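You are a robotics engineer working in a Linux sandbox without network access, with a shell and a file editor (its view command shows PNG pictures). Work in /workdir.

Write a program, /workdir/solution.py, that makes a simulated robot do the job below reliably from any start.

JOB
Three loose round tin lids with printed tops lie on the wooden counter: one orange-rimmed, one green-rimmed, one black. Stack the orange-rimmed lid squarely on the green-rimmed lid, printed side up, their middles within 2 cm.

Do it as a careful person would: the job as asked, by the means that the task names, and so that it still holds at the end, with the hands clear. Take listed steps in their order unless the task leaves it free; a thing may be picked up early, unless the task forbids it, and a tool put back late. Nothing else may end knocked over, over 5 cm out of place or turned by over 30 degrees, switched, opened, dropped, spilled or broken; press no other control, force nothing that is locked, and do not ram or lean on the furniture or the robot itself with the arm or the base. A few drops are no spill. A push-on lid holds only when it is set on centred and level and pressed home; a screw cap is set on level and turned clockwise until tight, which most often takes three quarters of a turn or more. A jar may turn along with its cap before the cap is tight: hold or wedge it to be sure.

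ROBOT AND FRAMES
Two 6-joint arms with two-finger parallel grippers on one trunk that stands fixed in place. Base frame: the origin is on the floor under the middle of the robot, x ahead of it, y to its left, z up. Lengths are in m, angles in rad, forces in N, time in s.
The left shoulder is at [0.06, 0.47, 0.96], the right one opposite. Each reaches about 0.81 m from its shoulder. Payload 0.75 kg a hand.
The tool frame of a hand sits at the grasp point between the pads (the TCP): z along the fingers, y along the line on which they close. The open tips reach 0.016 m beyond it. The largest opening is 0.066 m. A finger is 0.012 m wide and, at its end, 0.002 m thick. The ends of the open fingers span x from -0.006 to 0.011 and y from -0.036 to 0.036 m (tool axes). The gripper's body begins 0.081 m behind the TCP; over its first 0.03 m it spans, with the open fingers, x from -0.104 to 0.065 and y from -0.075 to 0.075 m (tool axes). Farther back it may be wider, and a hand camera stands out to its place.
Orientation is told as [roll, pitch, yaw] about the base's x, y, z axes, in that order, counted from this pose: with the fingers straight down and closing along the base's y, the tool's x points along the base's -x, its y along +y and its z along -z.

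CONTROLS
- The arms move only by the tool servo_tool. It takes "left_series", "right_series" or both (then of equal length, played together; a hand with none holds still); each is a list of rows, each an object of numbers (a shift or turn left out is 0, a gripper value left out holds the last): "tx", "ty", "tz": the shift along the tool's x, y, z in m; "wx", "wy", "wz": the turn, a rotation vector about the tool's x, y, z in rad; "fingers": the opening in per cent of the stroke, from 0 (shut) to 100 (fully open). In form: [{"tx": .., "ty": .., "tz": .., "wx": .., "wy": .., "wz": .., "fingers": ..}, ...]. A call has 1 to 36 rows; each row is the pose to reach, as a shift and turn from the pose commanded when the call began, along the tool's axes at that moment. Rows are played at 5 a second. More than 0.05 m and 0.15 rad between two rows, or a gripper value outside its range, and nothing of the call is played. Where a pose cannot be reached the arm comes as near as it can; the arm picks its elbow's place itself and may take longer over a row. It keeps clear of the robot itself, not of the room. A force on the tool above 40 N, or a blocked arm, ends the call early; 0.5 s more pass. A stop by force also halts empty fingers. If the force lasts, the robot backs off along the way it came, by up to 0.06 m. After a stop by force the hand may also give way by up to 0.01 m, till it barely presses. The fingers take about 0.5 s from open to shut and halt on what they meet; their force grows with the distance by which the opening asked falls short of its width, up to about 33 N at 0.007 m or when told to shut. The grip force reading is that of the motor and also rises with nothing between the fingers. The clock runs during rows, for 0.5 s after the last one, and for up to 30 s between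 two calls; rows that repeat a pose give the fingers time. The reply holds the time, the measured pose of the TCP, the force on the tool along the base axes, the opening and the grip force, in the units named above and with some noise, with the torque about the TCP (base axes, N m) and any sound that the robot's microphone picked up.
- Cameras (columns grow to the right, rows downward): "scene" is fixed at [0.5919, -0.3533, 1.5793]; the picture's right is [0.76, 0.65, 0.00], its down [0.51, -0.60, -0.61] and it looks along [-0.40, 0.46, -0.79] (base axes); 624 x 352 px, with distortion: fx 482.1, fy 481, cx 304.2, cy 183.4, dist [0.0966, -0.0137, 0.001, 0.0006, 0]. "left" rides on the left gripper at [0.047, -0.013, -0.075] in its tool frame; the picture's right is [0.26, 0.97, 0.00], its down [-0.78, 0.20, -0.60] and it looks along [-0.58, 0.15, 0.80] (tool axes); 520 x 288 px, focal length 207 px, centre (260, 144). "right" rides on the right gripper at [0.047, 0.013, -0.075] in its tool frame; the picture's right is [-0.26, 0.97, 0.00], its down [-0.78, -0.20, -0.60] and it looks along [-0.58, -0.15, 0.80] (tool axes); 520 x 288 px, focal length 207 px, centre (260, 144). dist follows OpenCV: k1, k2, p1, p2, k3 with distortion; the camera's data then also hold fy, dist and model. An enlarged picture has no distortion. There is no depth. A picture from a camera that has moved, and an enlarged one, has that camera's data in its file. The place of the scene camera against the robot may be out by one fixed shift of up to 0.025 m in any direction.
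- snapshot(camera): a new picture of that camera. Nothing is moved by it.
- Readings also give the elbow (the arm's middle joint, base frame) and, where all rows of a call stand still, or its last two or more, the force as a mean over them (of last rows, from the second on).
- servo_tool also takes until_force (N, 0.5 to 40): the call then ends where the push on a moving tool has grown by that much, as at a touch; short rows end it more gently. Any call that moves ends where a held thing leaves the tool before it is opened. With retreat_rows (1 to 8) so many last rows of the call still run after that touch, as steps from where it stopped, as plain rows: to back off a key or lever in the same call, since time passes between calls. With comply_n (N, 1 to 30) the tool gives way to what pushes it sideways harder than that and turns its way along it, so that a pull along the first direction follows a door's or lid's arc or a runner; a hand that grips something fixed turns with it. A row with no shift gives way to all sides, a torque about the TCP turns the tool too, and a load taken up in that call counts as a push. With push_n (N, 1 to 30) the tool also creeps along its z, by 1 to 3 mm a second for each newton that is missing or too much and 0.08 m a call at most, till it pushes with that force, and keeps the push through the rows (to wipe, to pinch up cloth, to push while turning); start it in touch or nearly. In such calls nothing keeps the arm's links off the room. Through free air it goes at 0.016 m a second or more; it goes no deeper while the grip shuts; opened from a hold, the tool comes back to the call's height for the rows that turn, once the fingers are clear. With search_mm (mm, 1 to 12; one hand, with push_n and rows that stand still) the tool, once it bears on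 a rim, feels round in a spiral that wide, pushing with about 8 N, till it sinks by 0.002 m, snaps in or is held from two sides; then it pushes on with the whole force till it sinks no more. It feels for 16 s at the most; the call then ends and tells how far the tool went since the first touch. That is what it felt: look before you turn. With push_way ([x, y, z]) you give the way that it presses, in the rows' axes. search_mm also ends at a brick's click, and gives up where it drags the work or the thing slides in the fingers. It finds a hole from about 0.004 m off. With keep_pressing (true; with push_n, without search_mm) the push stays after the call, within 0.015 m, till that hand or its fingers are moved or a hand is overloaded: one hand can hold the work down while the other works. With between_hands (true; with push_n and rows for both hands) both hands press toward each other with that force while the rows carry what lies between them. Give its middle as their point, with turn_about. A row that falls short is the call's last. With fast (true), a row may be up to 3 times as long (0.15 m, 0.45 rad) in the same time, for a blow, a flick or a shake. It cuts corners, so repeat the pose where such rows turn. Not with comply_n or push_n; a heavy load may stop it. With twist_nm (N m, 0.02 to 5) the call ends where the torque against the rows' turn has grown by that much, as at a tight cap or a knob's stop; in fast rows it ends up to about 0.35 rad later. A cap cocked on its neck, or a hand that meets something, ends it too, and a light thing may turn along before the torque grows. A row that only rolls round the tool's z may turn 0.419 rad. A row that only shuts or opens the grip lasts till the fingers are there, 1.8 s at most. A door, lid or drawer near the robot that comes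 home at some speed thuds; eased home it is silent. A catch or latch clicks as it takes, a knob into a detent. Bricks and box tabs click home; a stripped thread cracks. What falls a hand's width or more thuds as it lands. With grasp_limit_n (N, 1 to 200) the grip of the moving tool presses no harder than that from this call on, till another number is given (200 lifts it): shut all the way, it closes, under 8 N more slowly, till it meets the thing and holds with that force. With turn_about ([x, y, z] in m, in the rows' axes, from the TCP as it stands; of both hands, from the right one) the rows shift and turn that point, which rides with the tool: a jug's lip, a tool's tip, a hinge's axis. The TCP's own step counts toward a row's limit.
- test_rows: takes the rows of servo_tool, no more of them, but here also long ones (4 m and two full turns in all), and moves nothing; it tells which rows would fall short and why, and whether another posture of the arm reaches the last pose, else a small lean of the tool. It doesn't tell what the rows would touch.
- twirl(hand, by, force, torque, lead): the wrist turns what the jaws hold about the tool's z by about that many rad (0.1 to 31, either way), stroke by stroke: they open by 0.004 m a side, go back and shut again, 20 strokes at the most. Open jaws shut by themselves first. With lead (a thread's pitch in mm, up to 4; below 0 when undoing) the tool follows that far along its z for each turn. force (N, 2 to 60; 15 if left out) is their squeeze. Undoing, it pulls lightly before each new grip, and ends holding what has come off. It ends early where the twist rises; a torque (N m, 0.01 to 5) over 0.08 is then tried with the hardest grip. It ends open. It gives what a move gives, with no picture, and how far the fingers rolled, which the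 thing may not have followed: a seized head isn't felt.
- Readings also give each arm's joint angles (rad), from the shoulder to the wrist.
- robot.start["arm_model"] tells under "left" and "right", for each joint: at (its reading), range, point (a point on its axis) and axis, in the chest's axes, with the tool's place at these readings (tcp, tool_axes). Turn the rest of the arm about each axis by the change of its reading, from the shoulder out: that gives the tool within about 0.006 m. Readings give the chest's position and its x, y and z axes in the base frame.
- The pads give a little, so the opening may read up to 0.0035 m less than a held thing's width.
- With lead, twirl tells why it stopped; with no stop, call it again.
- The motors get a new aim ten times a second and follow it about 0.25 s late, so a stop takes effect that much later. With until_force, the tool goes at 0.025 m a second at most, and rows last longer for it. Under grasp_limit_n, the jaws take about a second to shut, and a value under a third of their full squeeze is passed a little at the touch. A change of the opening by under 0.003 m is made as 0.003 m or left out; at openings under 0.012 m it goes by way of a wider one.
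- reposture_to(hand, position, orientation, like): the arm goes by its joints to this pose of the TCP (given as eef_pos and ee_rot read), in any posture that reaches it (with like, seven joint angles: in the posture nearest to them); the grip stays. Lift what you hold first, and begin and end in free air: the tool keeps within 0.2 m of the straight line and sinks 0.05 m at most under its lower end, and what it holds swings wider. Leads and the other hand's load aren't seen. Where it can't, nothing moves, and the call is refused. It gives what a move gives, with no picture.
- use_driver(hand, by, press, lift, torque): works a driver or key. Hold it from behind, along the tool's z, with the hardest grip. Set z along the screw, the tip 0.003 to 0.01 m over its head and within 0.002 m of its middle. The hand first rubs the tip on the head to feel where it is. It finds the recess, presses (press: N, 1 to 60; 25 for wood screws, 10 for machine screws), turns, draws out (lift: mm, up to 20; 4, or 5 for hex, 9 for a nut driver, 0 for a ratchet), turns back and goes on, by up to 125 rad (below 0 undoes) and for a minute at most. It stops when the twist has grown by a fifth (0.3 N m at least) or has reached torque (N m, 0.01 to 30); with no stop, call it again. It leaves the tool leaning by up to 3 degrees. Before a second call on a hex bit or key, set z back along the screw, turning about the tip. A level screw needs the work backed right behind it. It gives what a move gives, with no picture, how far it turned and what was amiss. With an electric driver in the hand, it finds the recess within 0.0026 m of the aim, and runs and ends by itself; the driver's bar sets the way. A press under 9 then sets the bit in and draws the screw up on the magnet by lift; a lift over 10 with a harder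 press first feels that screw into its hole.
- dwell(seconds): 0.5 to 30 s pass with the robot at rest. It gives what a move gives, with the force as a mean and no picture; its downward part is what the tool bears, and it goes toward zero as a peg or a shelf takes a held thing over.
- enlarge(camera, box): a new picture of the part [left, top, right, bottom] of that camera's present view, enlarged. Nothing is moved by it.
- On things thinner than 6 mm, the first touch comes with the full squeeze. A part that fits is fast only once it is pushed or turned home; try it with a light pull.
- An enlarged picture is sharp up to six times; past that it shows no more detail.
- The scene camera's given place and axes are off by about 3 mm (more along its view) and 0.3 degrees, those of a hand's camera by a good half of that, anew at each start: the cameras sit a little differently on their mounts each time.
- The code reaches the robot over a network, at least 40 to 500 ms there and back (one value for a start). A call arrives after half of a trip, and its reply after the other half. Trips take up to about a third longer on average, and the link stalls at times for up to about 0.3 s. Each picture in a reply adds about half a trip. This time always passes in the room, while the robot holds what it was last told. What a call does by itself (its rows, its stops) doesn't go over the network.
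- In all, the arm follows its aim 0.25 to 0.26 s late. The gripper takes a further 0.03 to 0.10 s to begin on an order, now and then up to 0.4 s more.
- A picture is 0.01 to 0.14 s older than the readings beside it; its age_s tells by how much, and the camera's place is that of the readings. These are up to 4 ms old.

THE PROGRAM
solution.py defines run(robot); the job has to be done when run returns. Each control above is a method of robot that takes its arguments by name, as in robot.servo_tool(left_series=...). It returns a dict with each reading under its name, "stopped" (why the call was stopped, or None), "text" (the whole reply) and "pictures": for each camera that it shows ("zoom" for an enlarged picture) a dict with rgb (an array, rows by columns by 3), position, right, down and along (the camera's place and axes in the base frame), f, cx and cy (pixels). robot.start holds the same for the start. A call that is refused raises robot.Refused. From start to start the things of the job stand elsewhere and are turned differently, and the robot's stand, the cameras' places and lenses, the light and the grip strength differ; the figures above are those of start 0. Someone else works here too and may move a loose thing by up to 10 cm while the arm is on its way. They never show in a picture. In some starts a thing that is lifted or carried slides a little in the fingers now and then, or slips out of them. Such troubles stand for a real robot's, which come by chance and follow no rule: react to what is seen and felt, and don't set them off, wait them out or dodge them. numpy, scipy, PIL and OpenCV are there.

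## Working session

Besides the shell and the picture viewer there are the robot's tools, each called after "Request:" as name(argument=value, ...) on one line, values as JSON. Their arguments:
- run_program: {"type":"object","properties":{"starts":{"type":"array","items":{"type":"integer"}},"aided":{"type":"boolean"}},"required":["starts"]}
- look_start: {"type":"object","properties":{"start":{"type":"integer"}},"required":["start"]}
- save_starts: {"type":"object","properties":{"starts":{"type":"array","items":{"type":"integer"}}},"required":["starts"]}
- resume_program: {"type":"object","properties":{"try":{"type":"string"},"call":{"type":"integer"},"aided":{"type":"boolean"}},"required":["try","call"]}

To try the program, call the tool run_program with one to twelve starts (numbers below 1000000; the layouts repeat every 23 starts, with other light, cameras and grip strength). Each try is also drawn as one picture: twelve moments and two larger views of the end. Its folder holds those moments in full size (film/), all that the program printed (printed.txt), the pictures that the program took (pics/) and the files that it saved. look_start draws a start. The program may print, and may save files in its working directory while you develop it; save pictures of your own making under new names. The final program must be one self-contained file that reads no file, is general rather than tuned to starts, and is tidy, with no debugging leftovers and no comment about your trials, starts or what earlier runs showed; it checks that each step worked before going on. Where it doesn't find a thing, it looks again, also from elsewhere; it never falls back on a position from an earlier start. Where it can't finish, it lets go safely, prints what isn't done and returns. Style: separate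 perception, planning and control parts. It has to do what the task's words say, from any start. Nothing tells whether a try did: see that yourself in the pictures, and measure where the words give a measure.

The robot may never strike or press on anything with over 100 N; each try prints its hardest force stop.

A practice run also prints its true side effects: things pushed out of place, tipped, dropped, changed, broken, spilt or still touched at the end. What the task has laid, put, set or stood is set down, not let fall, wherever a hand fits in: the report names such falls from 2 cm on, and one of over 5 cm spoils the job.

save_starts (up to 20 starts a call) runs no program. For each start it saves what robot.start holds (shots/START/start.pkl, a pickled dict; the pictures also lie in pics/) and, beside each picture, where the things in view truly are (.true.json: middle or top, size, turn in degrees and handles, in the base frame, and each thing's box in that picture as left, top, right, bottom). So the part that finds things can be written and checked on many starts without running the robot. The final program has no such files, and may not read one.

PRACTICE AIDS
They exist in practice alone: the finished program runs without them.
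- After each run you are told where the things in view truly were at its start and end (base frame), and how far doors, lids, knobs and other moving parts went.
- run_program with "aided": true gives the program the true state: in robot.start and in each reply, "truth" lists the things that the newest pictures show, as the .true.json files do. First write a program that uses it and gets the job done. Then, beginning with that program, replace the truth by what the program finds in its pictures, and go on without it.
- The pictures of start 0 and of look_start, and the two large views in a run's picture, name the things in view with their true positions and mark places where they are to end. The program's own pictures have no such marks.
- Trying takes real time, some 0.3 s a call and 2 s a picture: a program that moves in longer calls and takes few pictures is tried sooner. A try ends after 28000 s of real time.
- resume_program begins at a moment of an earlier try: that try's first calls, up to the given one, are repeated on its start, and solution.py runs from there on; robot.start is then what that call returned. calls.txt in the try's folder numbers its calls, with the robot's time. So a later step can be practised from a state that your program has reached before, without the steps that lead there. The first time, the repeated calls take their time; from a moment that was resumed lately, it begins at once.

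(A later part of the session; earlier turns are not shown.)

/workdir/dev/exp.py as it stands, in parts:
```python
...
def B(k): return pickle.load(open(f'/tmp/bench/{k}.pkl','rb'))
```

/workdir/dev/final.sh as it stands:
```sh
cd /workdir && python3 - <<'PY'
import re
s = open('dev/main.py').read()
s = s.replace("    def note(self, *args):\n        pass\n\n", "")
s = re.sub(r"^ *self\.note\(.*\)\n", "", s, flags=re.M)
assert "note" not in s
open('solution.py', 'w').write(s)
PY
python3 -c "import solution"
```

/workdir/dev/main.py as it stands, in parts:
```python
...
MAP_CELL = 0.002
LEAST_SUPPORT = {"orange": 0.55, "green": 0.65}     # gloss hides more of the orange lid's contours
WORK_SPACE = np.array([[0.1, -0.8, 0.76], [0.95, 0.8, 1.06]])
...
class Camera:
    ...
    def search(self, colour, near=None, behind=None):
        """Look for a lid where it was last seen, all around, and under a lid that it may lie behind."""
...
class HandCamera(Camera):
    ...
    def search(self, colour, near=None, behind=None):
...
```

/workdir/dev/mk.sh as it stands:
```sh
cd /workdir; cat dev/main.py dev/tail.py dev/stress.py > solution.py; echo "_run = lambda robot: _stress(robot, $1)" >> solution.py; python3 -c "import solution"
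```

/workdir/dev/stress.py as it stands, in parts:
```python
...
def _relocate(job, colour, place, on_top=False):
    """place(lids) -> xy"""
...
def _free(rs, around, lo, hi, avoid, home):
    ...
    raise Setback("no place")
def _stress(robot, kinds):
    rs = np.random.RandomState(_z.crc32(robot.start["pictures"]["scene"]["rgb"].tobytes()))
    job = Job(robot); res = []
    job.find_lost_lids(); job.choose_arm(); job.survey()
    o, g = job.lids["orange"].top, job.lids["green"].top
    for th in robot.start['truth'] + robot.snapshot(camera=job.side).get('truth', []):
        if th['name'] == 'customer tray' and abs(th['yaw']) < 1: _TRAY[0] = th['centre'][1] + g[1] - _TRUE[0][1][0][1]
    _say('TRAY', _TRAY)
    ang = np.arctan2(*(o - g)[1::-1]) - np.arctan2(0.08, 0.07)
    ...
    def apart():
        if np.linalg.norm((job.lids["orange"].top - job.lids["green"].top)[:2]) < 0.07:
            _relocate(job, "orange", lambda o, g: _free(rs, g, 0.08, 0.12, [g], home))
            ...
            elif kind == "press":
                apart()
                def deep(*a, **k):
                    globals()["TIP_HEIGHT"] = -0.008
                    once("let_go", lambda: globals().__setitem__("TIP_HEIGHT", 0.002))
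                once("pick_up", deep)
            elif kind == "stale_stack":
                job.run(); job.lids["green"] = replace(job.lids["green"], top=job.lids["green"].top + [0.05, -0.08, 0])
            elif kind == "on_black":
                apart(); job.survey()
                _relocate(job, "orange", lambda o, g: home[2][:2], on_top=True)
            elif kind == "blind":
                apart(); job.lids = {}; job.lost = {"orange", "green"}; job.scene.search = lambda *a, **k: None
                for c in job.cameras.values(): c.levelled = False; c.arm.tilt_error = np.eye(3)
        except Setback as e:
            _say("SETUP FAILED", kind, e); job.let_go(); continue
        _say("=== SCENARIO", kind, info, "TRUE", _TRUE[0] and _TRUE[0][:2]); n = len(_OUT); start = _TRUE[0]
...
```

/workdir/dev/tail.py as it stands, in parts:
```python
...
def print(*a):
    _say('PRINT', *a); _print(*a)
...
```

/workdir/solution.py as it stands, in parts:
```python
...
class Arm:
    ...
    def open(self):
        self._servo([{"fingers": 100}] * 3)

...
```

```bash
cd /workdir && tail -3 solution.py; python3 - <<'E'
s=open('dev/stress.py').read()
s=s.replace('''            elif kind == "on_black":''','''            elif kind == "by_black":
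                apart(); d = rs.uniform(0.0625, 0.066)
                _relocate(job, "orange", lambda o, g: _free(rs, home[2], d, d, [g], home)); info = f"d {d:.3f}"
            elif kind == "on_black":''')
open('dev/stress.py','w').write(s)
E
L=$(grep -o '_stress(robot, \[.*\])' solution.py | tail -1 | sed 's/_stress(robot, //; s/)$//'); echo $L; bash dev/mk.sh "$(echo $L | sed 's/\]/,"by_black"]/')"; echo "ATTEMPTS = 4" >> solution.py; tail -2 solution.py
```

```text
        _say("=== RESULT", kind, info, "from", _mm(np.subtract(start[0][0], start[1][0])), "tilt", start[0][2], "to", _mm(np.subtract(end[0][0], end[1][0])), "green moved", _mm(np.subtract(end[1][0], start[1][0]))[:2], "|", [l.replace('Setback: ','')[6:40] for l in _OUT[n:] if l.startswith("PRINT")])
_print = lambda *a: None
_run = lambda robot: _stress(robot, ["block"] if abs(robot.start["truth"][0]["centre"][1]-0.291)<0.01 else ["press","blind","half","move_o","drop","move_g","stale_stack"])
["block"] if abs(robot.start["truth"][0]["centre"][1]-0.291)<0.01 else ["press","blind","half","move_o","drop","move_g","stale_stack"]
_run = lambda robot: _stress(robot, ["block","by_black"] if abs(robot.start["truth"][0]["centre"][1]-0.291)<0.01 else ["press","blind","half","move_o","drop","move_g","stale_stack"])
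ATTEMPTS = 4
```

```bash
cd /workdir && bash dev/mk.sh '["press","blind","half","move_o","drop","by_black","half","move_g"]'; echo "ATTEMPTS = 4" >> solution.py; tail -2 solution.py; df -h /workdir | tail -1
```

```text
_run = lambda robot: _stress(robot, ["press","blind","half","move_o","drop","by_black","half","move_g"])
ATTEMPTS = 4
/dev/vda        252G  6.8G   75G   9% /
```

Request:
run_program(starts=[225,217,111], aided=true)

```text
start 225: the program ran to its end; ended at 865 s after 649 calls; force stops 0; side effects: none; picture: runs/016_start225/film.png
truly, at the start (base frame, m): tin lid middle [0.52, -0.043, 0.904], turned 0.0 degrees; tin lid middle [0.45, -0.123, 0.904], turned 0.0 degrees; heart sticker pack middle [0.54, -0.365, 0.909], turned 90.0 degrees; customer tray middle [0.54, -0.38, 0.91], turned 0.0 degrees; tin lid middle [0.6, -0.163, 0.904], turned 0.0 degrees; fish sticker pack middle [0.54, -0.465, 0.909], turned 90.0 degrees; card reader power switch middle [0.77, -0.21, 0.95], turned to 70.0 degrees (shut 0.0, open 70.0); card reader middle [0.77, -0.16, 0.917], turned 0.0 degrees
truly, at the end (base frame, m): tin lid middle [0.49, -0.134, 0.913], turned -29.0 degrees; tin lid middle [0.49, -0.135, 0.904], turned -4.0 degrees; tin lid middle [0.6, -0.163, 0.904], turned 0.0 degrees; heart sticker pack middle [0.54, -0.365, 0.909], turned 90.0 degrees; customer tray middle [0.54, -0.38, 0.91], turned 0.0 degrees; fish sticker pack middle [0.54, -0.465, 0.909], turned 90.0 degrees; card reader power switch middle [0.77, -0.21, 0.95], turned to 70.0 degrees (shut 0.0, open 70.0); card reader middle [0.77, -0.16, 0.917], turned 0.0 degrees; squishy toy middle [0.75, 0.009, 0.926]; gift card middle [0.78, -0.4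, 0.9], turned 8.0 degrees
truly, parts that move: card reader power switch turns from 0 (shut) to 70 (open) degrees: 70 at the start, 70 to 70 on the way, 70 at the end; rolls drawer slides from 0 (shut) to 475 (open) mm: 0 at the start, 0 to 0 on the way, 0 at the end

start 217: the program ran to its end; ended at 840 s after 632 calls; force stops 0; side effects: tin18/cap was pushed out of place; picture: runs/016_start217/film.png
truly, at the start (base frame, m): tin lid middle [0.52, -0.104, 0.904], turned 0.0 degrees; tin lid middle [0.45, -0.184, 0.904], turned 0.0 degrees; heart sticker pack middle [0.54, -0.415, 0.909], turned 90.0 degrees; customer tray middle [0.54, -0.43, 0.91], turned 0.0 degrees; fish sticker pack middle [0.54, -0.515, 0.909], turned 90.0 degrees; tin lid middle [0.6, -0.224, 0.904], turned 0.0 degrees; card reader power switch middle [0.77, -0.26, 0.95], turned to 70.0 degrees (shut 0.0, open 70.0)
truly, at the end (base frame, m): tin lid middle [0.441, -0.236, 0.913], turned 12.0 degrees; tin lid middle [0.442, -0.235, 0.904], turned -7.0 degrees; heart sticker pack middle [0.54, -0.416, 0.909], turned 90.0 degrees; customer tray middle [0.541, -0.431, 0.91], turned 0.0 degrees; tin lid middle [0.606, -0.229, 0.904], turned -1.0 degrees; fish sticker pack middle [0.541, -0.516, 0.909], turned 90.0 degrees; card reader power switch middle [0.77, -0.26, 0.95], turned to 70.0 degrees (shut 0.0, open 70.0); card reader middle [0.77, -0.21, 0.917], turned 0.0 degrees
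truly, parts that move: card reader power switch turns from 0 (shut) to 70 (open) degrees: 70 at the start, 70 to 70 on the way, 70 at the end; rolls drawer slides from 0 (shut) to 475 (open) mm: 0 at the start, 0 to 0 on the way, 0 at the end

start 111: the program ran to its end; ended at 923 s after 597 calls; force stops 0; side effects: tin18/cap was pushed out of place; picture: runs/016_start111/film.png
truly, at the start (base frame, m): tin lid middle [0.476, 0.009, 0.904], turned 45.0 degrees; tin lid middle [0.483, -0.097, 0.904], turned 45.0 degrees; squishy toy middle [0.594, 0.113, 0.926]; tin lid middle [0.617, -0.019, 0.904], turned 45.0 degrees; quarter coin middle [0.684, 0.179, 0.905], turned -1.0 degrees; quarter coin middle [0.713, 0.207, 0.905], turned 74.0 degrees; coin dish middle [0.714, 0.205, 0.907], turned 45.0 degrees; card reader middle [0.728, 0.007, 0.917], turned 45.0 degrees
truly, at the end (base frame, m): tin lid middle [0.446, -0.041, 0.913], turned -20.0 degrees; tin lid middle [0.447, -0.041, 0.904], turned 53.0 degrees; tin lid middle [0.617, -0.019, 0.904], turned 45.0 degrees; squishy toy middle [0.594, 0.113, 0.926]; card reader middle [0.728, 0.007, 0.917], turned 45.0 degrees; card reader power switch middle [0.764, -0.028, 0.95], turned to 70.0 degrees (shut 0.0, open 70.0); heart sticker pack middle [0.711, -0.301, 0.909], turned 135.0 degrees; customer tray middle [0.721, -0.311, 0.91], turned 45.0 degrees; quarter coin middle [0.684, 0.179, 0.905], turned -1.0 degrees
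truly, parts that move: card reader power switch turns from 0 (shut) to 70 (open) degrees: 70 at the start, 70 to 70 on the way, 70 at the end
```

```bash
cd /workdir; grep -hE "=== RESULT|SETUP|STOPPED" runs/016_*/trace.txt | tr -s ' ' | cut -c1-280; for r in runs/016_*; do echo $r; grep -o 'orange top.*sup .*' $r/trace.txt | grep -o 'sup .*' | sort | head -4 | tr '\n' ' '; echo; grep -c 'orange None' $r/trace.txt; done; grep -n "TRUE" runs/016_start217/trace.txt | grep -vE "0\.6, -0\.224" | grep -E "\), \(.*\), \(" | head -3 | cut -c1-200
```

```text
=== RESULT press from [ -7. 106. 0.] tilt 0 to [-1. -1. 9.] green moved [0. 0.] | ['the fingers did not get beside the', 'Done: the orange lid lies squarely']
=== RESULT blind from [106. 5. 0.] tilt 0 to [-1. 1. 9.] green moved [1. 0.] | ['Done: the orange lid lies squarely']
 setupSTOPPED stopped in row 7 (right hand): the held thing left the tool; the commanded pose is now the measured one
SETUP FAILED half the right arm was stopped (stopped in row 7 (right hand): the held thing left the tool; the commanded pose is now the measured one)
=== RESULT move_o stale [ 558. -109.6 912. ] now [ 533.5 -123.7 912.2] from [ 57. -31. 0.] tilt 0 to [2. 0. 9.] green moved [0. 1.] | ['Done: the orange lid lies squarely']
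=== RESULT drop share 0.19 from [61. 56. 0.] tilt 0 to [ 0. -2. 9.] green moved [0. 0.] | ['the orange lid is not in the finge', 'Done: the orange lid lies squarely']
=== RESULT by_black d 0.066 from [86. 36. 0.] tilt 0 to [0. 0. 9.] green moved [1. 0.] | ['Done: the orange lid lies squarely']
=== RESULT half d 0.029 from [-2. 32. 7.] tilt 13 to [1. 0. 9.] green moved [0. 0.] | ['Done: the orange lid lies squarely']
=== RESULT move_g stale [476.1 -88.9 912.1] now [443.3 -37. 911.6] from [124. -55. 0.] tilt 0 to [-1. 0. 9.] green moved [0. 0.] | ['Done: the orange lid lies squarely']
=== RESULT press from [70. 80. 0.] tilt 0 to [0. 1. 9.] green moved [0. 0.] | ['the fingers did not get beside the', 'Done: the orange lid lies squarely']
=== RESULT blind from [101. 25. 0.] tilt 0 to [0. 2. 9.] green moved [0. 0.] | ['Done: the orange lid lies squarely']
=== RESULT half d 0.050 from [-1. 50. 5.] tilt 10 to [-1. 0. 9.] green moved [0. 0.] | ['Done: the orange lid lies squarely']
=== RESULT move_o stale [ 557. -190.9 910.2] now [ 593.7 -130.6 910.2] from [145. 54. 0.] tilt 0 to [0. 0. 9.] green moved [0. 0.] | ['the orange lid is not seen where i', 'Done: the orange lid lies squarely']
=== RESULT drop share 0.86 from [103. 66. 0.] tilt 0 to [0. 2. 9.] green moved [0. 0.] | ['the orange lid is not in the finge', 'Done: the orange lid lies squarely']
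=== RESULT by_black d 0.063 from [116. 8. 0.] tilt 0 to [0. 2. 9.] green moved [0. 0.] | ['Done: the orange lid lies squarely']
=== RESULT half d 0.031 from [12. 30. 6.] tilt 12 to [0. 0. 9.] green moved [0. 0.] | ['Done: the orange lid lies squarely']
=== RESULT move_g stale [ 448.7 -189.2 910.4] now [ 442.3 -235.3 910. ] from [ 94. 104. 0.] tilt 0 to [-1. -1. 9.] green moved [0. 0.] | ['Done: the orange lid lies squarely']
=== RESULT press from [70. 80. 0.] tilt 0 to [-1. 0. 9.] green moved [0. 0.] | ['the fingers did not get beside the', 'Done: the orange lid lies squarely']
=== RESULT blind from [86. 53. 0.] tilt 0 to [-1. 0. 9.] green moved [1. 1.] | ['Done: the orange lid lies squarely']
=== RESULT half d 0.036 from [-9. 35. 6.] tilt 12 to [0. 0. 9.] green moved [-1. -1.] | ['Done: the orange lid lies squarely']
=== RESULT move_o stale [504. -46.4 908.9] now [539.4 -45.4 909.3] from [89. 80. 0.] tilt 0 to [1. 0. 9.] green moved [0. 0.] | ['Done: the orange lid lies squarely']
=== RESULT drop share 0.68 from [ 80. -29. 0.] tilt 0 to [ 2. -2. 9.] green moved [-1. 1.] | ['the orange lid is not in the finge', 'Done: the orange lid lies squarely']
 setupSTOPPED stopped in row 7 (right hand): the held thing left the tool; the commanded pose is now the measured one
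SETUP FAILED by_black the right arm was stopped (stopped in row 7 (right hand): the held thing left the tool; the commanded pose is now the measured one)
=== RESULT half d 0.031 from [ 20. -22. 7.] tilt 13 to [1. 0. 9.] green moved [-1. -1.] | ['Done: the orange lid lies squarely']
STOPPED stopped in row 7 (right hand): the held thing left the tool; the commanded pose is now the measured one
=== RESULT move_g stale [ 448.6 -125.2 909.3] now [ 489.2 -136.4 909.6] from [32. 74. 0.] tilt 0 to [0. 1. 9.] green moved [1. 0.] | ['the right arm was stopped (stopped', 'Done: the orange lid lies squarely']
runs/016_start111
sup 0.57 sup 0.66 sup 0.69 sup 0.71 
0
runs/016_start217
sup 0.62 sup 0.65 sup 0.66 sup 0.67 
11
runs/016_start225
sup 0.63 sup 0.68 sup 0.69 sup 0.71 
4
357:   setup   TRUE t 323.7 [([0.555, -0.184, 0.905], -4.0, 0), ([0.45, -0.186, 0.904], 0.0, 0), ([0.602, -0.225, 0.904], -1.0, 0)]
359:   setup   TRUE t 324.9 [([0.555, -0.185, 0.904], -4.0, 0), ([0.45, -0.186, 0.904], 0.0, 0), ([0.602, -0.225, 0.904], -1.0, 0)]
362:   setup   TRUE t 326.3 [([0.555, -0.185, 0.904], -4.0, 0), ([0.45, -0.186, 0.904], 0.0, 0), ([0.604, -0.227, 0.904], -1.0, 0)]
```

```bash
cd /workdir && cat > /tmp/t5.py <<'E'
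import sys,glob,pickle; sys.path.insert(0,'/workdir/dev')
import numpy as np, re
for d in sorted(glob.glob('/workdir/runs/%s_*'%sys.argv[1])):
    T=open(d+'/trace.txt').read().split('\n'); D=[]
    for j,l in enumerate(T):
        if 'NOTE approach' in l and 'measure' in T[j-1]:
            m=re.search(r'measure (\d+) (\w+) .* d \[(.*?)\].*sup (.*)',T[j-1]); dd=np.linalg.norm([float(x) for x in m[3].split()])
            D.append(dd)
            if dd>3 and '[25. 45.]' not in l: print('  ',d[-12:],m[1],m[2],'d %.1f'%dd,'sup',m[4],' '.join(l.split()))
    print(d,len(D),np.percentile(D,[50,90,99]).round(1))
E
python3 /tmp/t5.py 016; grep -hE "orange top.*sup 0.(5|6[0-5])" runs/016_*/trace.txt | tr -s ' '
```

```text
/workdir/runs/016_start111 85 [0.5 2.  9.1]
/workdir/runs/016_start217 82 [0.5 2.1 5. ]
/workdir/runs/016_start225 90 [0.3 0.8 6.7]
 measure 156 orange top [562.7 -55.3 943. ] d [-0.2 -0.6 1. ] tilt [0.7 0.1] sup 0.57
 measure 145 orange top [ 556.3 -119.3 942.6] d [-0.2 -1.4 -0.4] tilt [-0.7 -0.5] sup 0.65
 measure 241 orange top [ 536. -128.4 940. ] d [-0.6 -1. -0.5] tilt [ 0.3 -0.8] sup 0.62
 measure 153 orange top [ 477.7 -134.3 935.3] d [-0.6 -1.6 -0.1] tilt [13.5 -3.1] sup 0.63
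```

```bash
cd /workdir && python3 dev/show.py 016_start111 156 016_start217 145 241 016_start225 153
```

```text
(no output)
```

View /tmp/a.png

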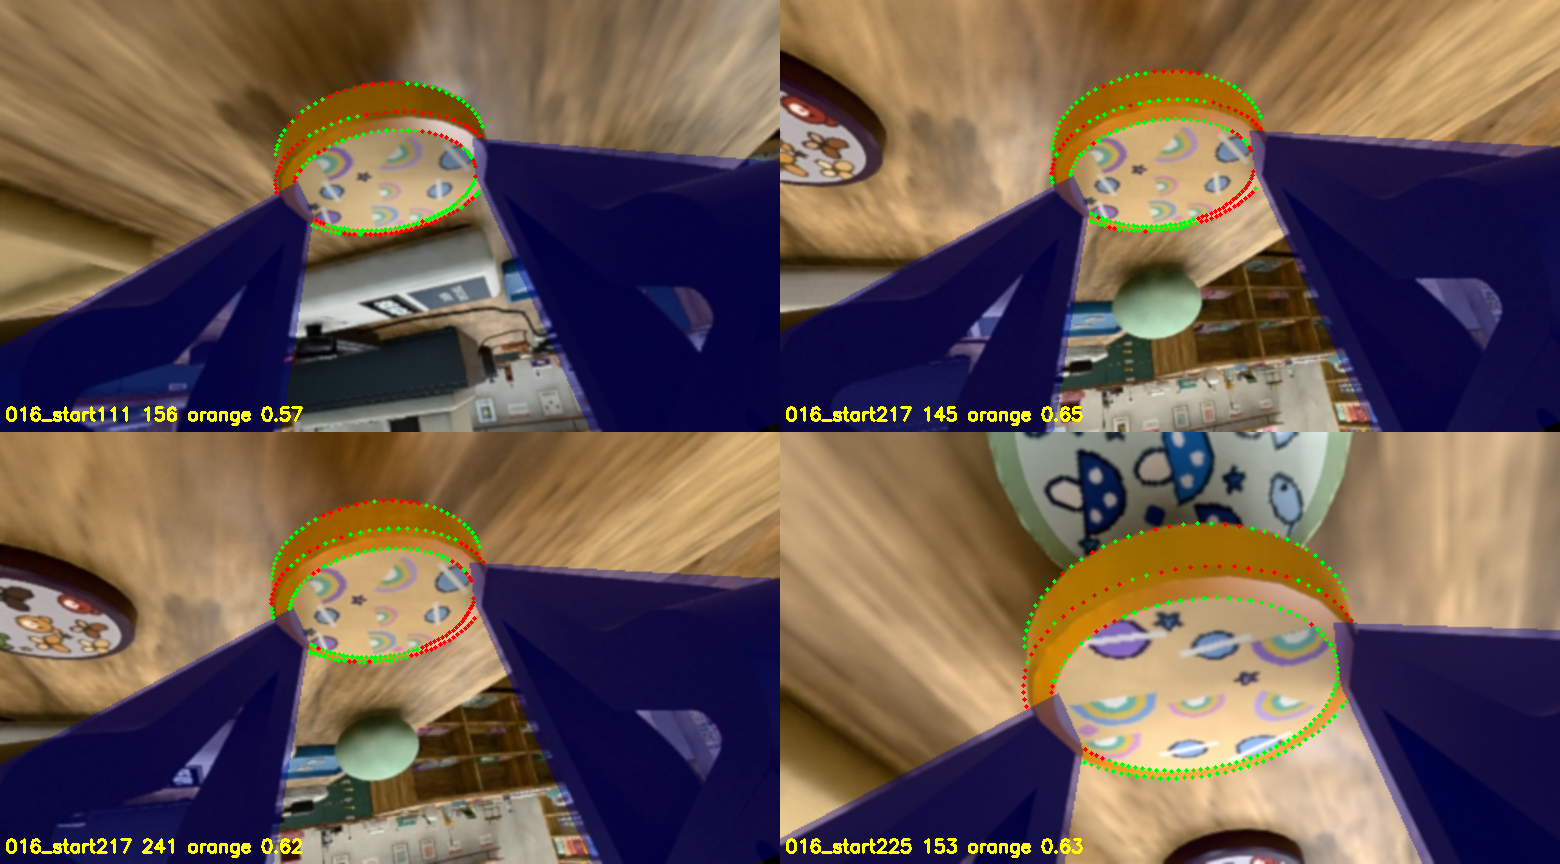

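```bash
cd /workdir && sed -i 's/"orange": 0.55,/"orange": 0.40,/' dev/main.py && python3 dev/bench.py none neg hard | grep found; python3 - <<'E'
import sys; sys.path.insert(0,'/workdir/dev')
from exp import *
for k in ('none','neg','hard'):
    print(k,[(n.replace('start','')+':'+str(i),round(float(w['support']),2)) for (n,i,e),w in zip(B(k),B(k+'_new')) if w and w['support']<0.62])
E
```

```text
none found 37 of 118 support [0.4  0.45 0.7  0.73] time 0.30
neg found 0 of 209 support [0. 0. 0. 0.] time 0.30
hard found 172 of 177 support [0.44 0.65 0.74 0.77] time 0.29
none [('009_115:119', 0.42), ('015_225:89', 0.5), ('015_225:104', 0.46), ('015_225:126', 0.4), ('015_225:150', 0.46), ('015_225:152', 0.47), ('015_225:169', 0.47), ('015_226:49', 0.51)]
neg []
hard [('009_112:52', 0.59), ('009_112:156', 0.58), ('009_113:94', 0.44), ('015_224:66', 0.48), ('015_226:187', 0.59)]
```

```bash
cd /workdir && sed -i 's/"orange": 0.40,/"orange": 0.52,/' dev/main.py && bash dev/final.sh && wc -l solution.py && awk 'length>110' solution.py; python3 -m pyflakes solution.py 2>&1 | head; grep -nE "open\(|pickle|truth|note|start ?[0-9]|trial" solution.py; sed -n 100,385p solution.py
```

```text
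1029 solution.py
python3.13: No module named pyflakes
773:    def open(self):
1021:        arm.open()
    def carried_by(self, pose):
        return replace(self, top=pose.place(self.top), normal=pose.rotation @ self.normal)

    def hull(self, margin=0.0):
        rim = CIRCLE * (LID_RADIUS + margin)
        return self.pose.place(np.vstack([rim + margin * UP, rim - (LID_HEIGHT + margin) * UP]))


def finger_outline(sign, opening):
    return (FINGER_OUTLINE + [0.0, opening / 2, 0.0]) * [1, sign, 1]


# ----------------------------------------------------------------------------------------------
# Perception
# ----------------------------------------------------------------------------------------------

# Channel and sign of the outward step at the edge of the print, the edge of the top and the lid's outline.
EDGES = {"orange": (("hue", -1), ("light", -1), ("hue", 1)),
         "green": (("green", 1), ("light", -1), ("hue", -1))}
# How far from the model's contours edges are sought, round by round.
REACHES = np.array([0.010, 0.007, 0.005, 0.004, 0.003, 0.002, 0.002, 0.001, 0.001, 0.0005])
MAP_CELL = 0.002
LEAST_SUPPORT = {"orange": 0.52, "green": 0.65}     # gloss hides more of the orange lid's contours
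WORK_SPACE = np.array([[0.1, -0.8, 0.76], [0.95, 0.8, 1.06]])
NEIGHBOURHOOD = np.array([[-0.25, -0.25, -0.03], [0.25, 0.25, 0.03]])


@dataclass
class Lens:
    pose: Pose              # columns of its rotation: right, down, along
    focal: np.ndarray
    middle: np.ndarray
    size: np.ndarray
    distortion: np.ndarray

    @classmethod
    def of(cls, picture):
        u, _, vt = np.linalg.svd(np.column_stack([picture[k] for k in ("right", "down", "along")]))
        return cls(Pose(np.array(picture["position"], float), u @ vt),
                   np.array([picture["f"], picture.get("fy", picture["f"])]),
                   np.array([picture["cx"], picture["cy"]]) - 0.5,
                   np.array(picture["rgb"].shape[1::-1]),
                   np.array(picture.get("dist", np.zeros(5))))

    @property
    def eye(self):
        return self.pose.position

    def project(self, points):
        local = (points - self.eye) @ self.pose.rotation
        flat = np.clip(local[..., :2] / np.maximum(local[..., 2:], 1e-3), -50, 50)
        if self.distortion.any():
            k1, k2, p1, p2, k3 = self.distortion
            x, y = np.moveaxis(np.clip(flat, -1.5, 1.5), -1, 0)
            r2 = x * x + y * y
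            gain = 1 + r2 * (k1 + r2 * (k2 + r2 * k3))
            flat = np.stack([x * gain + 2 * p1 * x * y + p2 * (r2 + 2 * x * x),
                             y * gain + 2 * p2 * x * y + p1 * (r2 + 2 * y * y)], -1)
        return flat * self.focal + self.middle

    def shows(self, point):
        return bool((np.abs(self.project(point) / self.size - 0.5) < 0.55).all())

    def pixels_per_metre(self, point):
        return self.focal[0] / max((point - self.eye) @ self.pose.rotation[:, 2], 0.03)

    def box_around(self, points):
        """A box of the picture's shape that holds the points, as far as the picture does."""
        pixels = np.clip(self.project(points), 0, self.size)
        low, high = pixels.min(0), pixels.max(0)
        half = self.size / 2 * np.clip(((high - low) / self.size).max(), 1 / 6, 0.9)
        centre = np.clip((low + high) / 2, half, self.size - half)
        return [int(round(value)) for value in np.r_[centre - half, centre + half]]


class View:
    """A picture, its lens, and the part of it that no known thing hides."""

    def __init__(self, lens, rgb):
        self.lens = lens
        self.smooth = cv2.GaussianBlur(np.asarray(rgb, np.float32), (0, 0), 0.6)
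        red, green, blue = cv2.split(np.log(self.smooth + 8.0))
        self.channels = {"hue": green - red, "yellow": green - blue, "green": 2 * green - red - blue,
                         "light": green / 2}
        self.free = np.ones(red.shape, np.uint8)

    def hide(self, points):
        hull = cv2.convexHull(self.lens.project(points).round().astype(np.int32))
        cv2.fillConvexPoly(self.free, hull, 0)

    def sees(self, pixels):
        return map_coordinates(self.free, [pixels[..., 1], pixels[..., 0]], order=0) > 0

    def pixels_of(self, points):
        """Where the picture shows these points, leaving out the hidden ones."""
        pixels = self.lens.project(points)
        return pixels[self.sees(pixels)]

    def sample(self, image, pixels):
        return map_coordinates(image, [pixels[..., 1], pixels[..., 0]], order=1, mode="nearest")

    def contour(self, points, tangents):
        """Pixels of a contour in space, and the picture's normals to it."""
        pixels = self.lens.project(points)
        along = unit(self.lens.project(points + 1e-4 * tangents) - pixels)
        return pixels, np.column_stack([-along[:, 1], along[:, 0]])

    def find_edges(self, image, pixels, normals, reach):
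        """Place and steepness of the best rise of the image along each normal."""
        steps = np.arange(-reach - 1.5, reach + 1.51, 0.5)
        profiles = self.sample(image, pixels[:, None] + steps[:, None] * normals[:, None])
        slope = 2 * gaussian_filter1d(profiles, 1.2, axis=1, order=1, mode="nearest")
        inner = slope[:, 1:-1]
        peaks = (inner >= slope[:, :-2]) & (inner > slope[:, 2:])
        merit = np.where(peaks, inner * np.exp(-0.5 * (steps[1:-1] / reach) ** 2), 0)
        best = merit.argmax(1) + 1
        a, b, c = (slope[np.arange(len(pixels)), best + k] for k in (-1, 0, 1))
        offset = steps[best] + 0.25 * np.clip((a - c) / np.minimum(a - 2 * b + c, -1e-9), -1, 1)
        return pixels + offset[:, None] * normals, np.where(merit.max(1) > 0, b, 0)


def robust_fit(misses, x, usable, reach, prior):
    """Gauss-Newton steps that shrink misses(x) (pixels) and prior @ x, discounting outliers."""
    for _ in range(4):
        miss = misses(x)
        jacobian = np.column_stack([misses(x + step) - miss for step in 1e-5 * np.eye(len(x))]) / 1e-5
        weight = usable / np.sqrt(1 + (4 * miss / reach) ** 2) / (0.75 * reach)
        x = x - np.linalg.lstsq(np.vstack([jacobian * weight[:, None], prior]),
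                                np.r_[miss * weight, prior @ x], rcond=None)[0]
    return x


def lid_contours(eye):
    """The edge of the print, the edge of the top and the outline seen from eye, in the lid's own axes."""
    def outermost(corners):
        radius, level = corners[(across_view @ corners.T).argmax(1)].T
        return CIRCLE * radius[:, None] + np.outer(level, UP)

    section = np.array([[LID_RADIUS - LID_CHAMFER, 0], [LID_RADIUS, -LID_CHAMFER],
                        [LID_RADIUS, -LID_HEIGHT]])
    across_view = np.column_stack([np.full(len(CIRCLE), eye[2]), LID_RADIUS - CIRCLE @ eye])
    return np.vstack([CIRCLE * PRINT_RADIUS, outermost(section[:2]), outermost(section)])


def fit_lid(view, colour, guess, tilt_sd, height_sd, reaches):
    """Fit the lid's model to the edges near the guess; None if too little of it shows."""
    lens, start = view.lens, guess.pose
    tangents = np.tile(np.cross(UP, CIRCLE), (3, 1))
    parts = np.split(np.arange(len(tangents)), 3)
    prior = np.diag([0, 0, 1 / height_sd, 1 / tilt_sd, 1 / tilt_sd])

    def pose_of(x):
        return start @ Pose(x[:3], turn([x[3], x[4], 0]))

    def misses(x):
        return ((lens.project(pose_of(x).place(model)) - found) * normals).sum(1)

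    x = np.zeros(5)
    for metres in reaches:
        pose = pose_of(x)
        scale = lens.pixels_per_metre(pose.position)
        reach = max(2.0, metres * scale)
        model = lid_contours(pose.inverse().place(lens.eye))
        pixels, normals = view.contour(pose.place(model), tangents @ pose.rotation.T)
        found, steepness = pixels.copy(), np.zeros(len(model))
        for part, (channel, sign) in zip(parts, EDGES[colour]):
            found[part], steepness[part] = view.find_edges(
                sign * view.channels[channel], pixels[part], normals[part], reach)
        visible = view.sees(pixels + 2 * normals) & view.sees(pixels - 2 * normals)
        usable = visible & (steepness > 0.008) & view.sees(found)
        if usable.sum() < 16:
            return None
        x = robust_fit(misses, x, usable, reach, prior)
        if np.abs(x[3:]).max() > 1.0 or np.linalg.norm(x[:3]) > 0.1:
            return None
    if colour == "orange":      # its foot hardly stands out from its own shadow on the wood
        visible &= model[:, 2] > -LID_HEIGHT / 2
    confirmed = visible & usable & (np.abs(misses(x)) < max(0.8, 0.0004 * scale))
    pose = pose_of(x)
    return Lid(pose.position, pose.rotation[:, 2], confirmed.sum() / max(visible.sum(), 28))


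def has_rim_colour(view, colour, lid):
    ring = CIRCLE * (PRINT_RADIUS + LID_RADIUS - LID_CHAMFER) / 2
    facing = CIRCLE @ lid.pose.inverse().place(view.lens.eye) > LID_RADIUS
    wall = CIRCLE[facing] * LID_RADIUS - LID_HEIGHT / 2 * UP
    pixels = view.pixels_of(lid.pose.place(np.vstack([ring, wall])))
    if len(pixels) < 8:
        return False
    hue, yellow, green = (view.sample(view.channels[name], pixels) for name in ("hue", "yellow", "green"))
    if colour == "orange":      # gloss may wash out much of a rim, and reflections may tint it
        return np.percentile(hue, 25) < -0.15 and np.percentile(yellow, 80) > 1.0 and np.median(yellow) > 0
    return np.percentile(hue, 80) > -0.1 and np.percentile(green, 80) > 0.18


def shows_print(view, lid):
    """Whether the lid's face has spots of other colours, which its underside lacks."""
    face = np.vstack([CIRCLE * radius for radius in np.linspace(0.1, 0.9, 9) * PRINT_RADIUS])
    hue = view.sample(view.channels["hue"], view.pixels_of(lid.pose.place(face)))
    return len(hue) > 0 and np.percentile(hue, 98) > np.median(hue) + 0.07


def level_grid(middle, half):
    xs, ys = (np.arange(-extent, extent, MAP_CELL) for extent in half * np.ones(2))
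    return middle + np.stack([*np.meshgrid(xs, ys, indexing="ij"), np.zeros((len(xs), len(ys)))], -1)


def grids_through(space, eye):
    """Level grids through a box of space, spaced so that a lid's size in the picture changes evenly."""
    low, high = space
    farthest, nearest = np.maximum(eye[2] - space[:, 2], 0.05)
    depths = np.geomspace(farthest, nearest, 2 + int(np.log(farthest / nearest) / 0.07))
    return [level_grid(np.r_[(low + high)[:2] / 2, eye[2] - depth], (high - low)[:2] / 2) for depth in depths]


def ring_response(view, colour, grid):
    """How much each place of a level grid looks like the middle of that lid's top."""
    away = unit(grid[..., :2] - view.lens.eye[:2])
    scale = view.lens.focal[0] / np.linalg.norm(grid.mean((0, 1)) - view.lens.eye)

    def edge_field(edge, drop):
        channel, sign = edge
        pixels = view.lens.project(grid - drop * UP).astype(np.float32)
        smooth = cv2.GaussianBlur(view.channels[channel], (0, 0), max(0.3, 0.4 * MAP_CELL * scale))
        flat = cv2.remap(smooth, pixels, None, cv2.INTER_LINEAR, borderMode=cv2.BORDER_REPLICATE)
        seen = cv2.remap(view.free, pixels, None, cv2.INTER_NEAREST)
        slope = np.stack(np.gradient(flat), -1) * seen[..., None]
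        return sign * slope / (np.linalg.norm(slope, axis=-1, keepdims=True) + 0.03)

    def votes(field, radius):
        span = np.arange(-18, 19) * MAP_CELL
        offsets = np.stack(np.meshgrid(span, span, indexing="ij"), -1)
        band = np.exp(-0.5 * ((np.linalg.norm(offsets, axis=-1) - radius) / (0.6 * MAP_CELL)) ** 2)
        kernel = unit(offsets) * (band / band.sum())[..., None]
        return sum(cv2.filter2D(field[..., k].astype(np.float32), -1, kernel[..., k],
                                borderType=cv2.BORDER_CONSTANT) for k in (0, 1))

    print_edge, _, outline_edge = EDGES[colour]
    far, near = edge_field(outline_edge, 0.0), edge_field(outline_edge, LID_HEIGHT)
    outline = far * ((far * away).sum(-1) > 0)[..., None] + near * ((near * away).sum(-1) < 0)[..., None]
    return votes(outline, LID_RADIUS) + votes(edge_field(print_edge, 0.0), PRINT_RADIUS)


def lid_candidates(view, colour, grids, count=3):
    """The likeliest places of a level lid, best first, one for each line of sight."""
    eye, peaks = view.lens.eye, []
    for grid in grids:
        response = ring_response(view, colour, grid)
        crest = (response == cv2.dilate(response, np.ones((11, 11)))) & (response > 0.15)
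        peaks += zip(response[crest], grid[crest])
    chosen = []
    for _, top in sorted(peaks, key=lambda peak: -peak[0]):
        sight = unit(top - eye)
        if all(np.linalg.norm(np.cross(lid.top - eye, sight)) > LID_RADIUS / 2 for lid in chosen):
            chosen.append(Lid(top, UP))
        if len(chosen) == count:
            break
    return chosen


def measure_lid(view, colour, guess, tilt_sd, height_sd):
    """The lid at or within a few centimetres of the guess, or None."""
    def seeds():
        yield guess
        sight = guess.top - view.lens.eye
        shares = np.linspace(-1, 1, 7) * min(0.12, 3 * height_sd / abs(sight[2]))
        for lid in lid_candidates(view, colour, [level_grid(guess.top + s * sight, 0.07) for s in shares]):
            yield replace(lid, normal=guess.normal)

    def fit(seed, reach):
        return fit_lid(view, colour, seed, tilt_sd, height_sd, REACHES[REACHES <= reach])

    def fits():
        yield fit(guess, 0.002)
        for seed in seeds():
            rough = fit(seed, 0.010)
            if rough:
                yield rough
                # A strong edge next to a faint one may have drawn the model askew, or made it too large.
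                yield fit(replace(rough, normal=seed.normal), 0.002)
                yield fit(Lid(rough.top + 0.08 * (rough.top - view.lens.eye), seed.normal), 0.004)

    best, to_beat = None, LEAST_SUPPORT[colour]
    for lid in fits():
        if lid and lid.support > to_beat and has_rim_colour(view, colour, lid):
            if colour == "green" or shows_print(view, lid):     # the green one's may be covered
```

```bash
cd /workdir && sed -n '/^class Job/,$p' solution.py
```

```text
class Job:
    """Looks, picks and sets down, and starts over until it sees the lids stacked."""

    def __init__(self, robot):
        self.arms = {side: Arm(robot, side) for side in ("left", "right")}
        self.cameras = {side: HandCamera(robot, arm) for side, arm in self.arms.items()}
        self.scene = Camera(robot, "scene")
        self.failures = []                  # side, heading and the lid's place of each pick that failed
        self.lids = {}                      # where each lid was last seen lying, by colour
        self.lost = {"orange", "green"}
        self.side = self.grip = None        # of the working hand
        self.held = None                    # the orange lid in the tool's axes, while it is held
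        self.low = False                    # whether the working hand is down among the lids

    @property
    def arm(self):
        return self.arms[self.side]

    @property
    def camera(self):
        return self.cameras[self.side]

    def run(self):
        for attempts_left in range(ATTEMPTS, -1, -1):
            try:
                self.let_go()
                if self.lost:
                    self.find_lost_lids()
                    self.choose_arm()
                self.survey()
                if is_stacked(self.lids["orange"], self.lids["green"]):
                    print("Done: the orange lid lies squarely on the green one.")
                    return
                if attempts_left:
                    if self.choose_arm():
                        self.survey()
                    self.choose_grip()
                    self.pick_up()
                    self.set_on_green()
            except Setback as setback:
                print(f"Setback: {setback}.")
        print("Not done: the orange lid is not seen stacked squarely on the green one.")

    # Looking

    def look_for(self, colours, camera):
        """Search for these lids from one viewpoint; tells which of them stay unseen."""
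        seen = {}
        for colour in ("orange", "green") if "green" in colours else ("orange",):
            lid = camera.search(colour, self.lids.get(colour), behind=seen.get("orange"))
            if lid:
                seen[colour] = lid
        self.lids.update(seen)
        return set(colours) - set(seen)

    def viewpoints(self):
        """Cameras to search with; the arms are moved between them."""
        yield self.scene
        for arm in self.arms.values():
            arm.park()
        yield self.scene
        for side, arm in self.arms.items():
            for pose in lookout_poses(arm.chain):
                arm.move(pose, TRAVEL_SPEED, tolerance=0.03)
                yield self.cameras[side]
            arm.park()

    def find_lost_lids(self):
        viewpoints = self.viewpoints()
        while self.lost:
            camera = next(viewpoints, None)
            if not camera:
                raise Setback(f"found no {' and no '.join(sorted(self.lost))} lid")
            self.lost = self.look_for(self.lost, camera)

    def hover(self, colour, swivel=0.0):
        """Bring the working hand to where it has a good view of that lid, the other one out of its way."""
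        lid = self.lids[colour]
        for arm in self.arms.values():
            if arm is not self.arm and np.linalg.norm(lid.top - arm.reading.position) < 0.45:
                arm.park()
        self.arm.move(hover_pose(self.arm.chain, lid, swivel), TRAVEL_SPEED, tolerance=0.015)

    def survey(self, colours=("green", "orange")):
        """Measure these lids with the working hand's camera, from as many sides as it takes."""
        unseen = set(colours)
        for swivel, colour in product((0.0, 0.7, -0.7), colours):
            self.hover(colour, swivel)
            self.camera.calibrate()
            unseen = self.look_for(unseen, self.camera)
            if not unseen:
                return
        self.lost = unseen
        self.camera.forget_level()
        raise Setback(f"lost sight of the {' and the '.join(sorted(unseen))} lid")

    # Choosing

    def plan(self, side, **options):
        orange = self.lids["orange"]
        failed_headings = [heading for failed_side, heading, place in self.failures
                           if failed_side == side and np.linalg.norm(place - orange.top) < 0.02]
        return plan_grip(self.arms[side].chain, orange, self.lids["green"], failed_headings, **options)

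    def choose_arm(self):
        """Choose the working hand; tells whether it is another one than before."""
        plans, before = {side: self.plan(side) for side in self.arms}, self.side
        if before:
            plans[before].cost -= CHANGE_OF_ARMS
        self.side = min(plans, key=plans.get)
        return self.side != before

    def choose_grip(self):
        self.survey(["orange"])
        plan = self.plan(self.side, clutter=clutter_around(self.camera.whole(), self.lids["orange"]))
        if plan.overreach:
            raise Setback(f"the {self.side} arm does not reach both lids")
        self.grip = plan.grip

    # Picking up

    def pick_up(self):
        arm = self.arm
        arm.move(self.grip.pose(self.lids["orange"], LOOK_STANDOFF), TRAVEL_SPEED, tolerance=0.015)
        self.low = True
        try:
            for standoff, allowed in APPROACH:
                self.approach(standoff, np.array(allowed))
            self.held = self.lids["orange"].carried_by(arm.tool.inverse())
            arm.shut()
            self.check_width()
        except Setback:
            self.failures.append((self.side, self.grip.heading, self.lids["orange"].top))
            raise
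        rise = self.lids["green"].top[2] + CARRY_GAP - self.lids["orange"].bottom[2]
        arm.move(arm.tool.shifted(rise * UP), CARRY_SPEED)
        self.look_at_held()

    def approach(self, standoff, allowed):
        """Steer the open fingers to a station on the way to the orange lid, by sight."""
        arm, grip, lid = self.arm, self.grip, self.lids["orange"]
        goal, held_up = grip.pose(lid, standoff), 0.0
        for _ in range(7):
            arm.move(goal, CARRY_SPEED if standoff[1] > 0.03 else FINE_SPEED, tries=1)
            seen = measure_lid(self.camera.close_up([lid]), "orange", lid, tilt_sd=0.1, height_sd=0.02)
            if not seen or np.linalg.norm(seen.top - lid.top) > 0.02 + standoff[1] / 2:
                raise Setback("the orange lid is not seen where it was")
            lid = self.lids["orange"] = self.camera.level_by(seen)
            axes = grip.axes(lid)
            miss = (grip.pose(lid, standoff).place(TIP) - arm.tool.place(TIP)) @ axes
            if (np.abs(miss) < allowed).all():
                return
            held_up = held_up - miss[2] if miss[2] < -allowed[2] else 0.0
            if held_up > 0.02:      # more than friction explains: a finger rests on something
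                break
            goal = arm.tool.shifted(axes @ np.where(np.abs(miss) > allowed / 2, miss, 0))
        raise Setback("the fingers did not get beside the orange lid")

    def check_width(self):
        if not 2 * LID_RADIUS - 0.012 < self.arm.opening < 2 * LID_RADIUS + 0.003:
            self.held = None
            raise Setback("the orange lid is not in the fingers")

    def look_at_held(self):
        """Measure the held lid anew; gives it, and the view of what lies under it."""
        self.check_width()
        expected = self.held.carried_by(self.arm.tool)
        view = self.camera.close_up([expected, self.lids["green"]], margin=0.015)
        orange = measure_lid(view, "orange", expected, tilt_sd=0.3, height_sd=0.02)
        if not orange:
            raise Setback("the held lid can't be made out")
        self.held = orange.carried_by(self.arm.tool.inverse())
        if not is_between_fingers(self.held):
            self.held = None
            raise Setback("the orange lid has slipped out")
        view.hide(orange.hull(0.0005))
        return orange, view

    # Setting down

    def carry(self, target, gap, speed=CARRY_SPEED, **options):
        pose = setting_pose(self.arm.chain, self.grip, self.held, target, gap)
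        if not pose:
            raise Setback("this grip does not reach the green lid")
        self.arm.move(pose, speed, **options)

    def carry_back(self):
        """Bring the held lid over the place where it lay, and give that place."""
        origin = Lid(self.lids["orange"].bottom, UP)
        self.carry(origin, self.lids["green"].top[2] + CARRY_GAP - origin.top[2])
        return origin

    def find_green_again(self):
        """Look around from under the hand, here and back where the held lid was taken."""
        for go in (lambda: self.carry(self.lids["green"], CARRY_GAP), self.carry_back):
            go()
            green = self.camera.search("green", self.lids["green"], behind=self.look_at_held()[0])
            if green:
                return green
        raise Setback("the green lid is no longer where it was")

    def set_on_green(self):
        station = 0
        for _ in range(16):
            gap, allowed, speed = DESCENT[station]
            self.carry(self.lids["green"], gap, speed, tries=1)
            orange, view = self.look_at_held()
            green = measure_lid(view, "green", replace(self.lids["green"], normal=UP),
                                tilt_sd=0.02, height_sd=0.004)
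            self.lids["green"] = green or self.find_green_again()
            miss = orange.bottom - self.lids["green"].top - gap * UP
            if not green or np.linalg.norm(miss[:2]) > 0.015:
                station = 0
            elif np.linalg.norm(miss[:2]) < allowed and abs(miss[2]) < 0.007:
                station += 1
                if station == len(DESCENT):
                    return self.set_down(green)
        raise Setback("the held lid did not get over the green one")

    def set_down(self, support):
        self.carry(support, -0.0015, FINE_SPEED, tolerance=0.003, tries=2)
        if self.held.carried_by(self.arm.tool).bottom[2] > support.top[2] + 0.012:
            raise Setback("something keeps the held lid from going down")
        self.lids["orange"], self.held = lid_on(support), None

    def let_go(self):
        """Put back what the hand still holds, open it and take it clear of the lids."""
        if not self.low:
            return
        arm = self.arm
        with suppress(Setback):
            if self.held:
                self.look_at_held()
        with suppress(Setback):
            if self.held:
                self.set_down(self.carry_back())
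        self.held = None
        arm.open()
        back = -unit(arm.tool.rotation[:, 2] * [1, 1, 0])
        arm.move(arm.tool.shifted(0.008 * back + 0.02 * UP), FINE_SPEED)
        arm.move(arm.tool.shifted(0.06 * back + 0.075 * UP), CARRY_SPEED, tolerance=0.015)
        self.low = False


def run(robot):
    Job(robot).run()
```

```bash
cd /workdir && sed -i "s/     # the green one's may be covered/     # the green lid's print may be covered/" dev/main.py && bash dev/final.sh && awk 'length>110' solution.py; cp solution.py dev/final_v4.py; md5sum solution.py
```

```text
ffd898b5fcb94a6a8f86a3430fb871ae  solution.py
```

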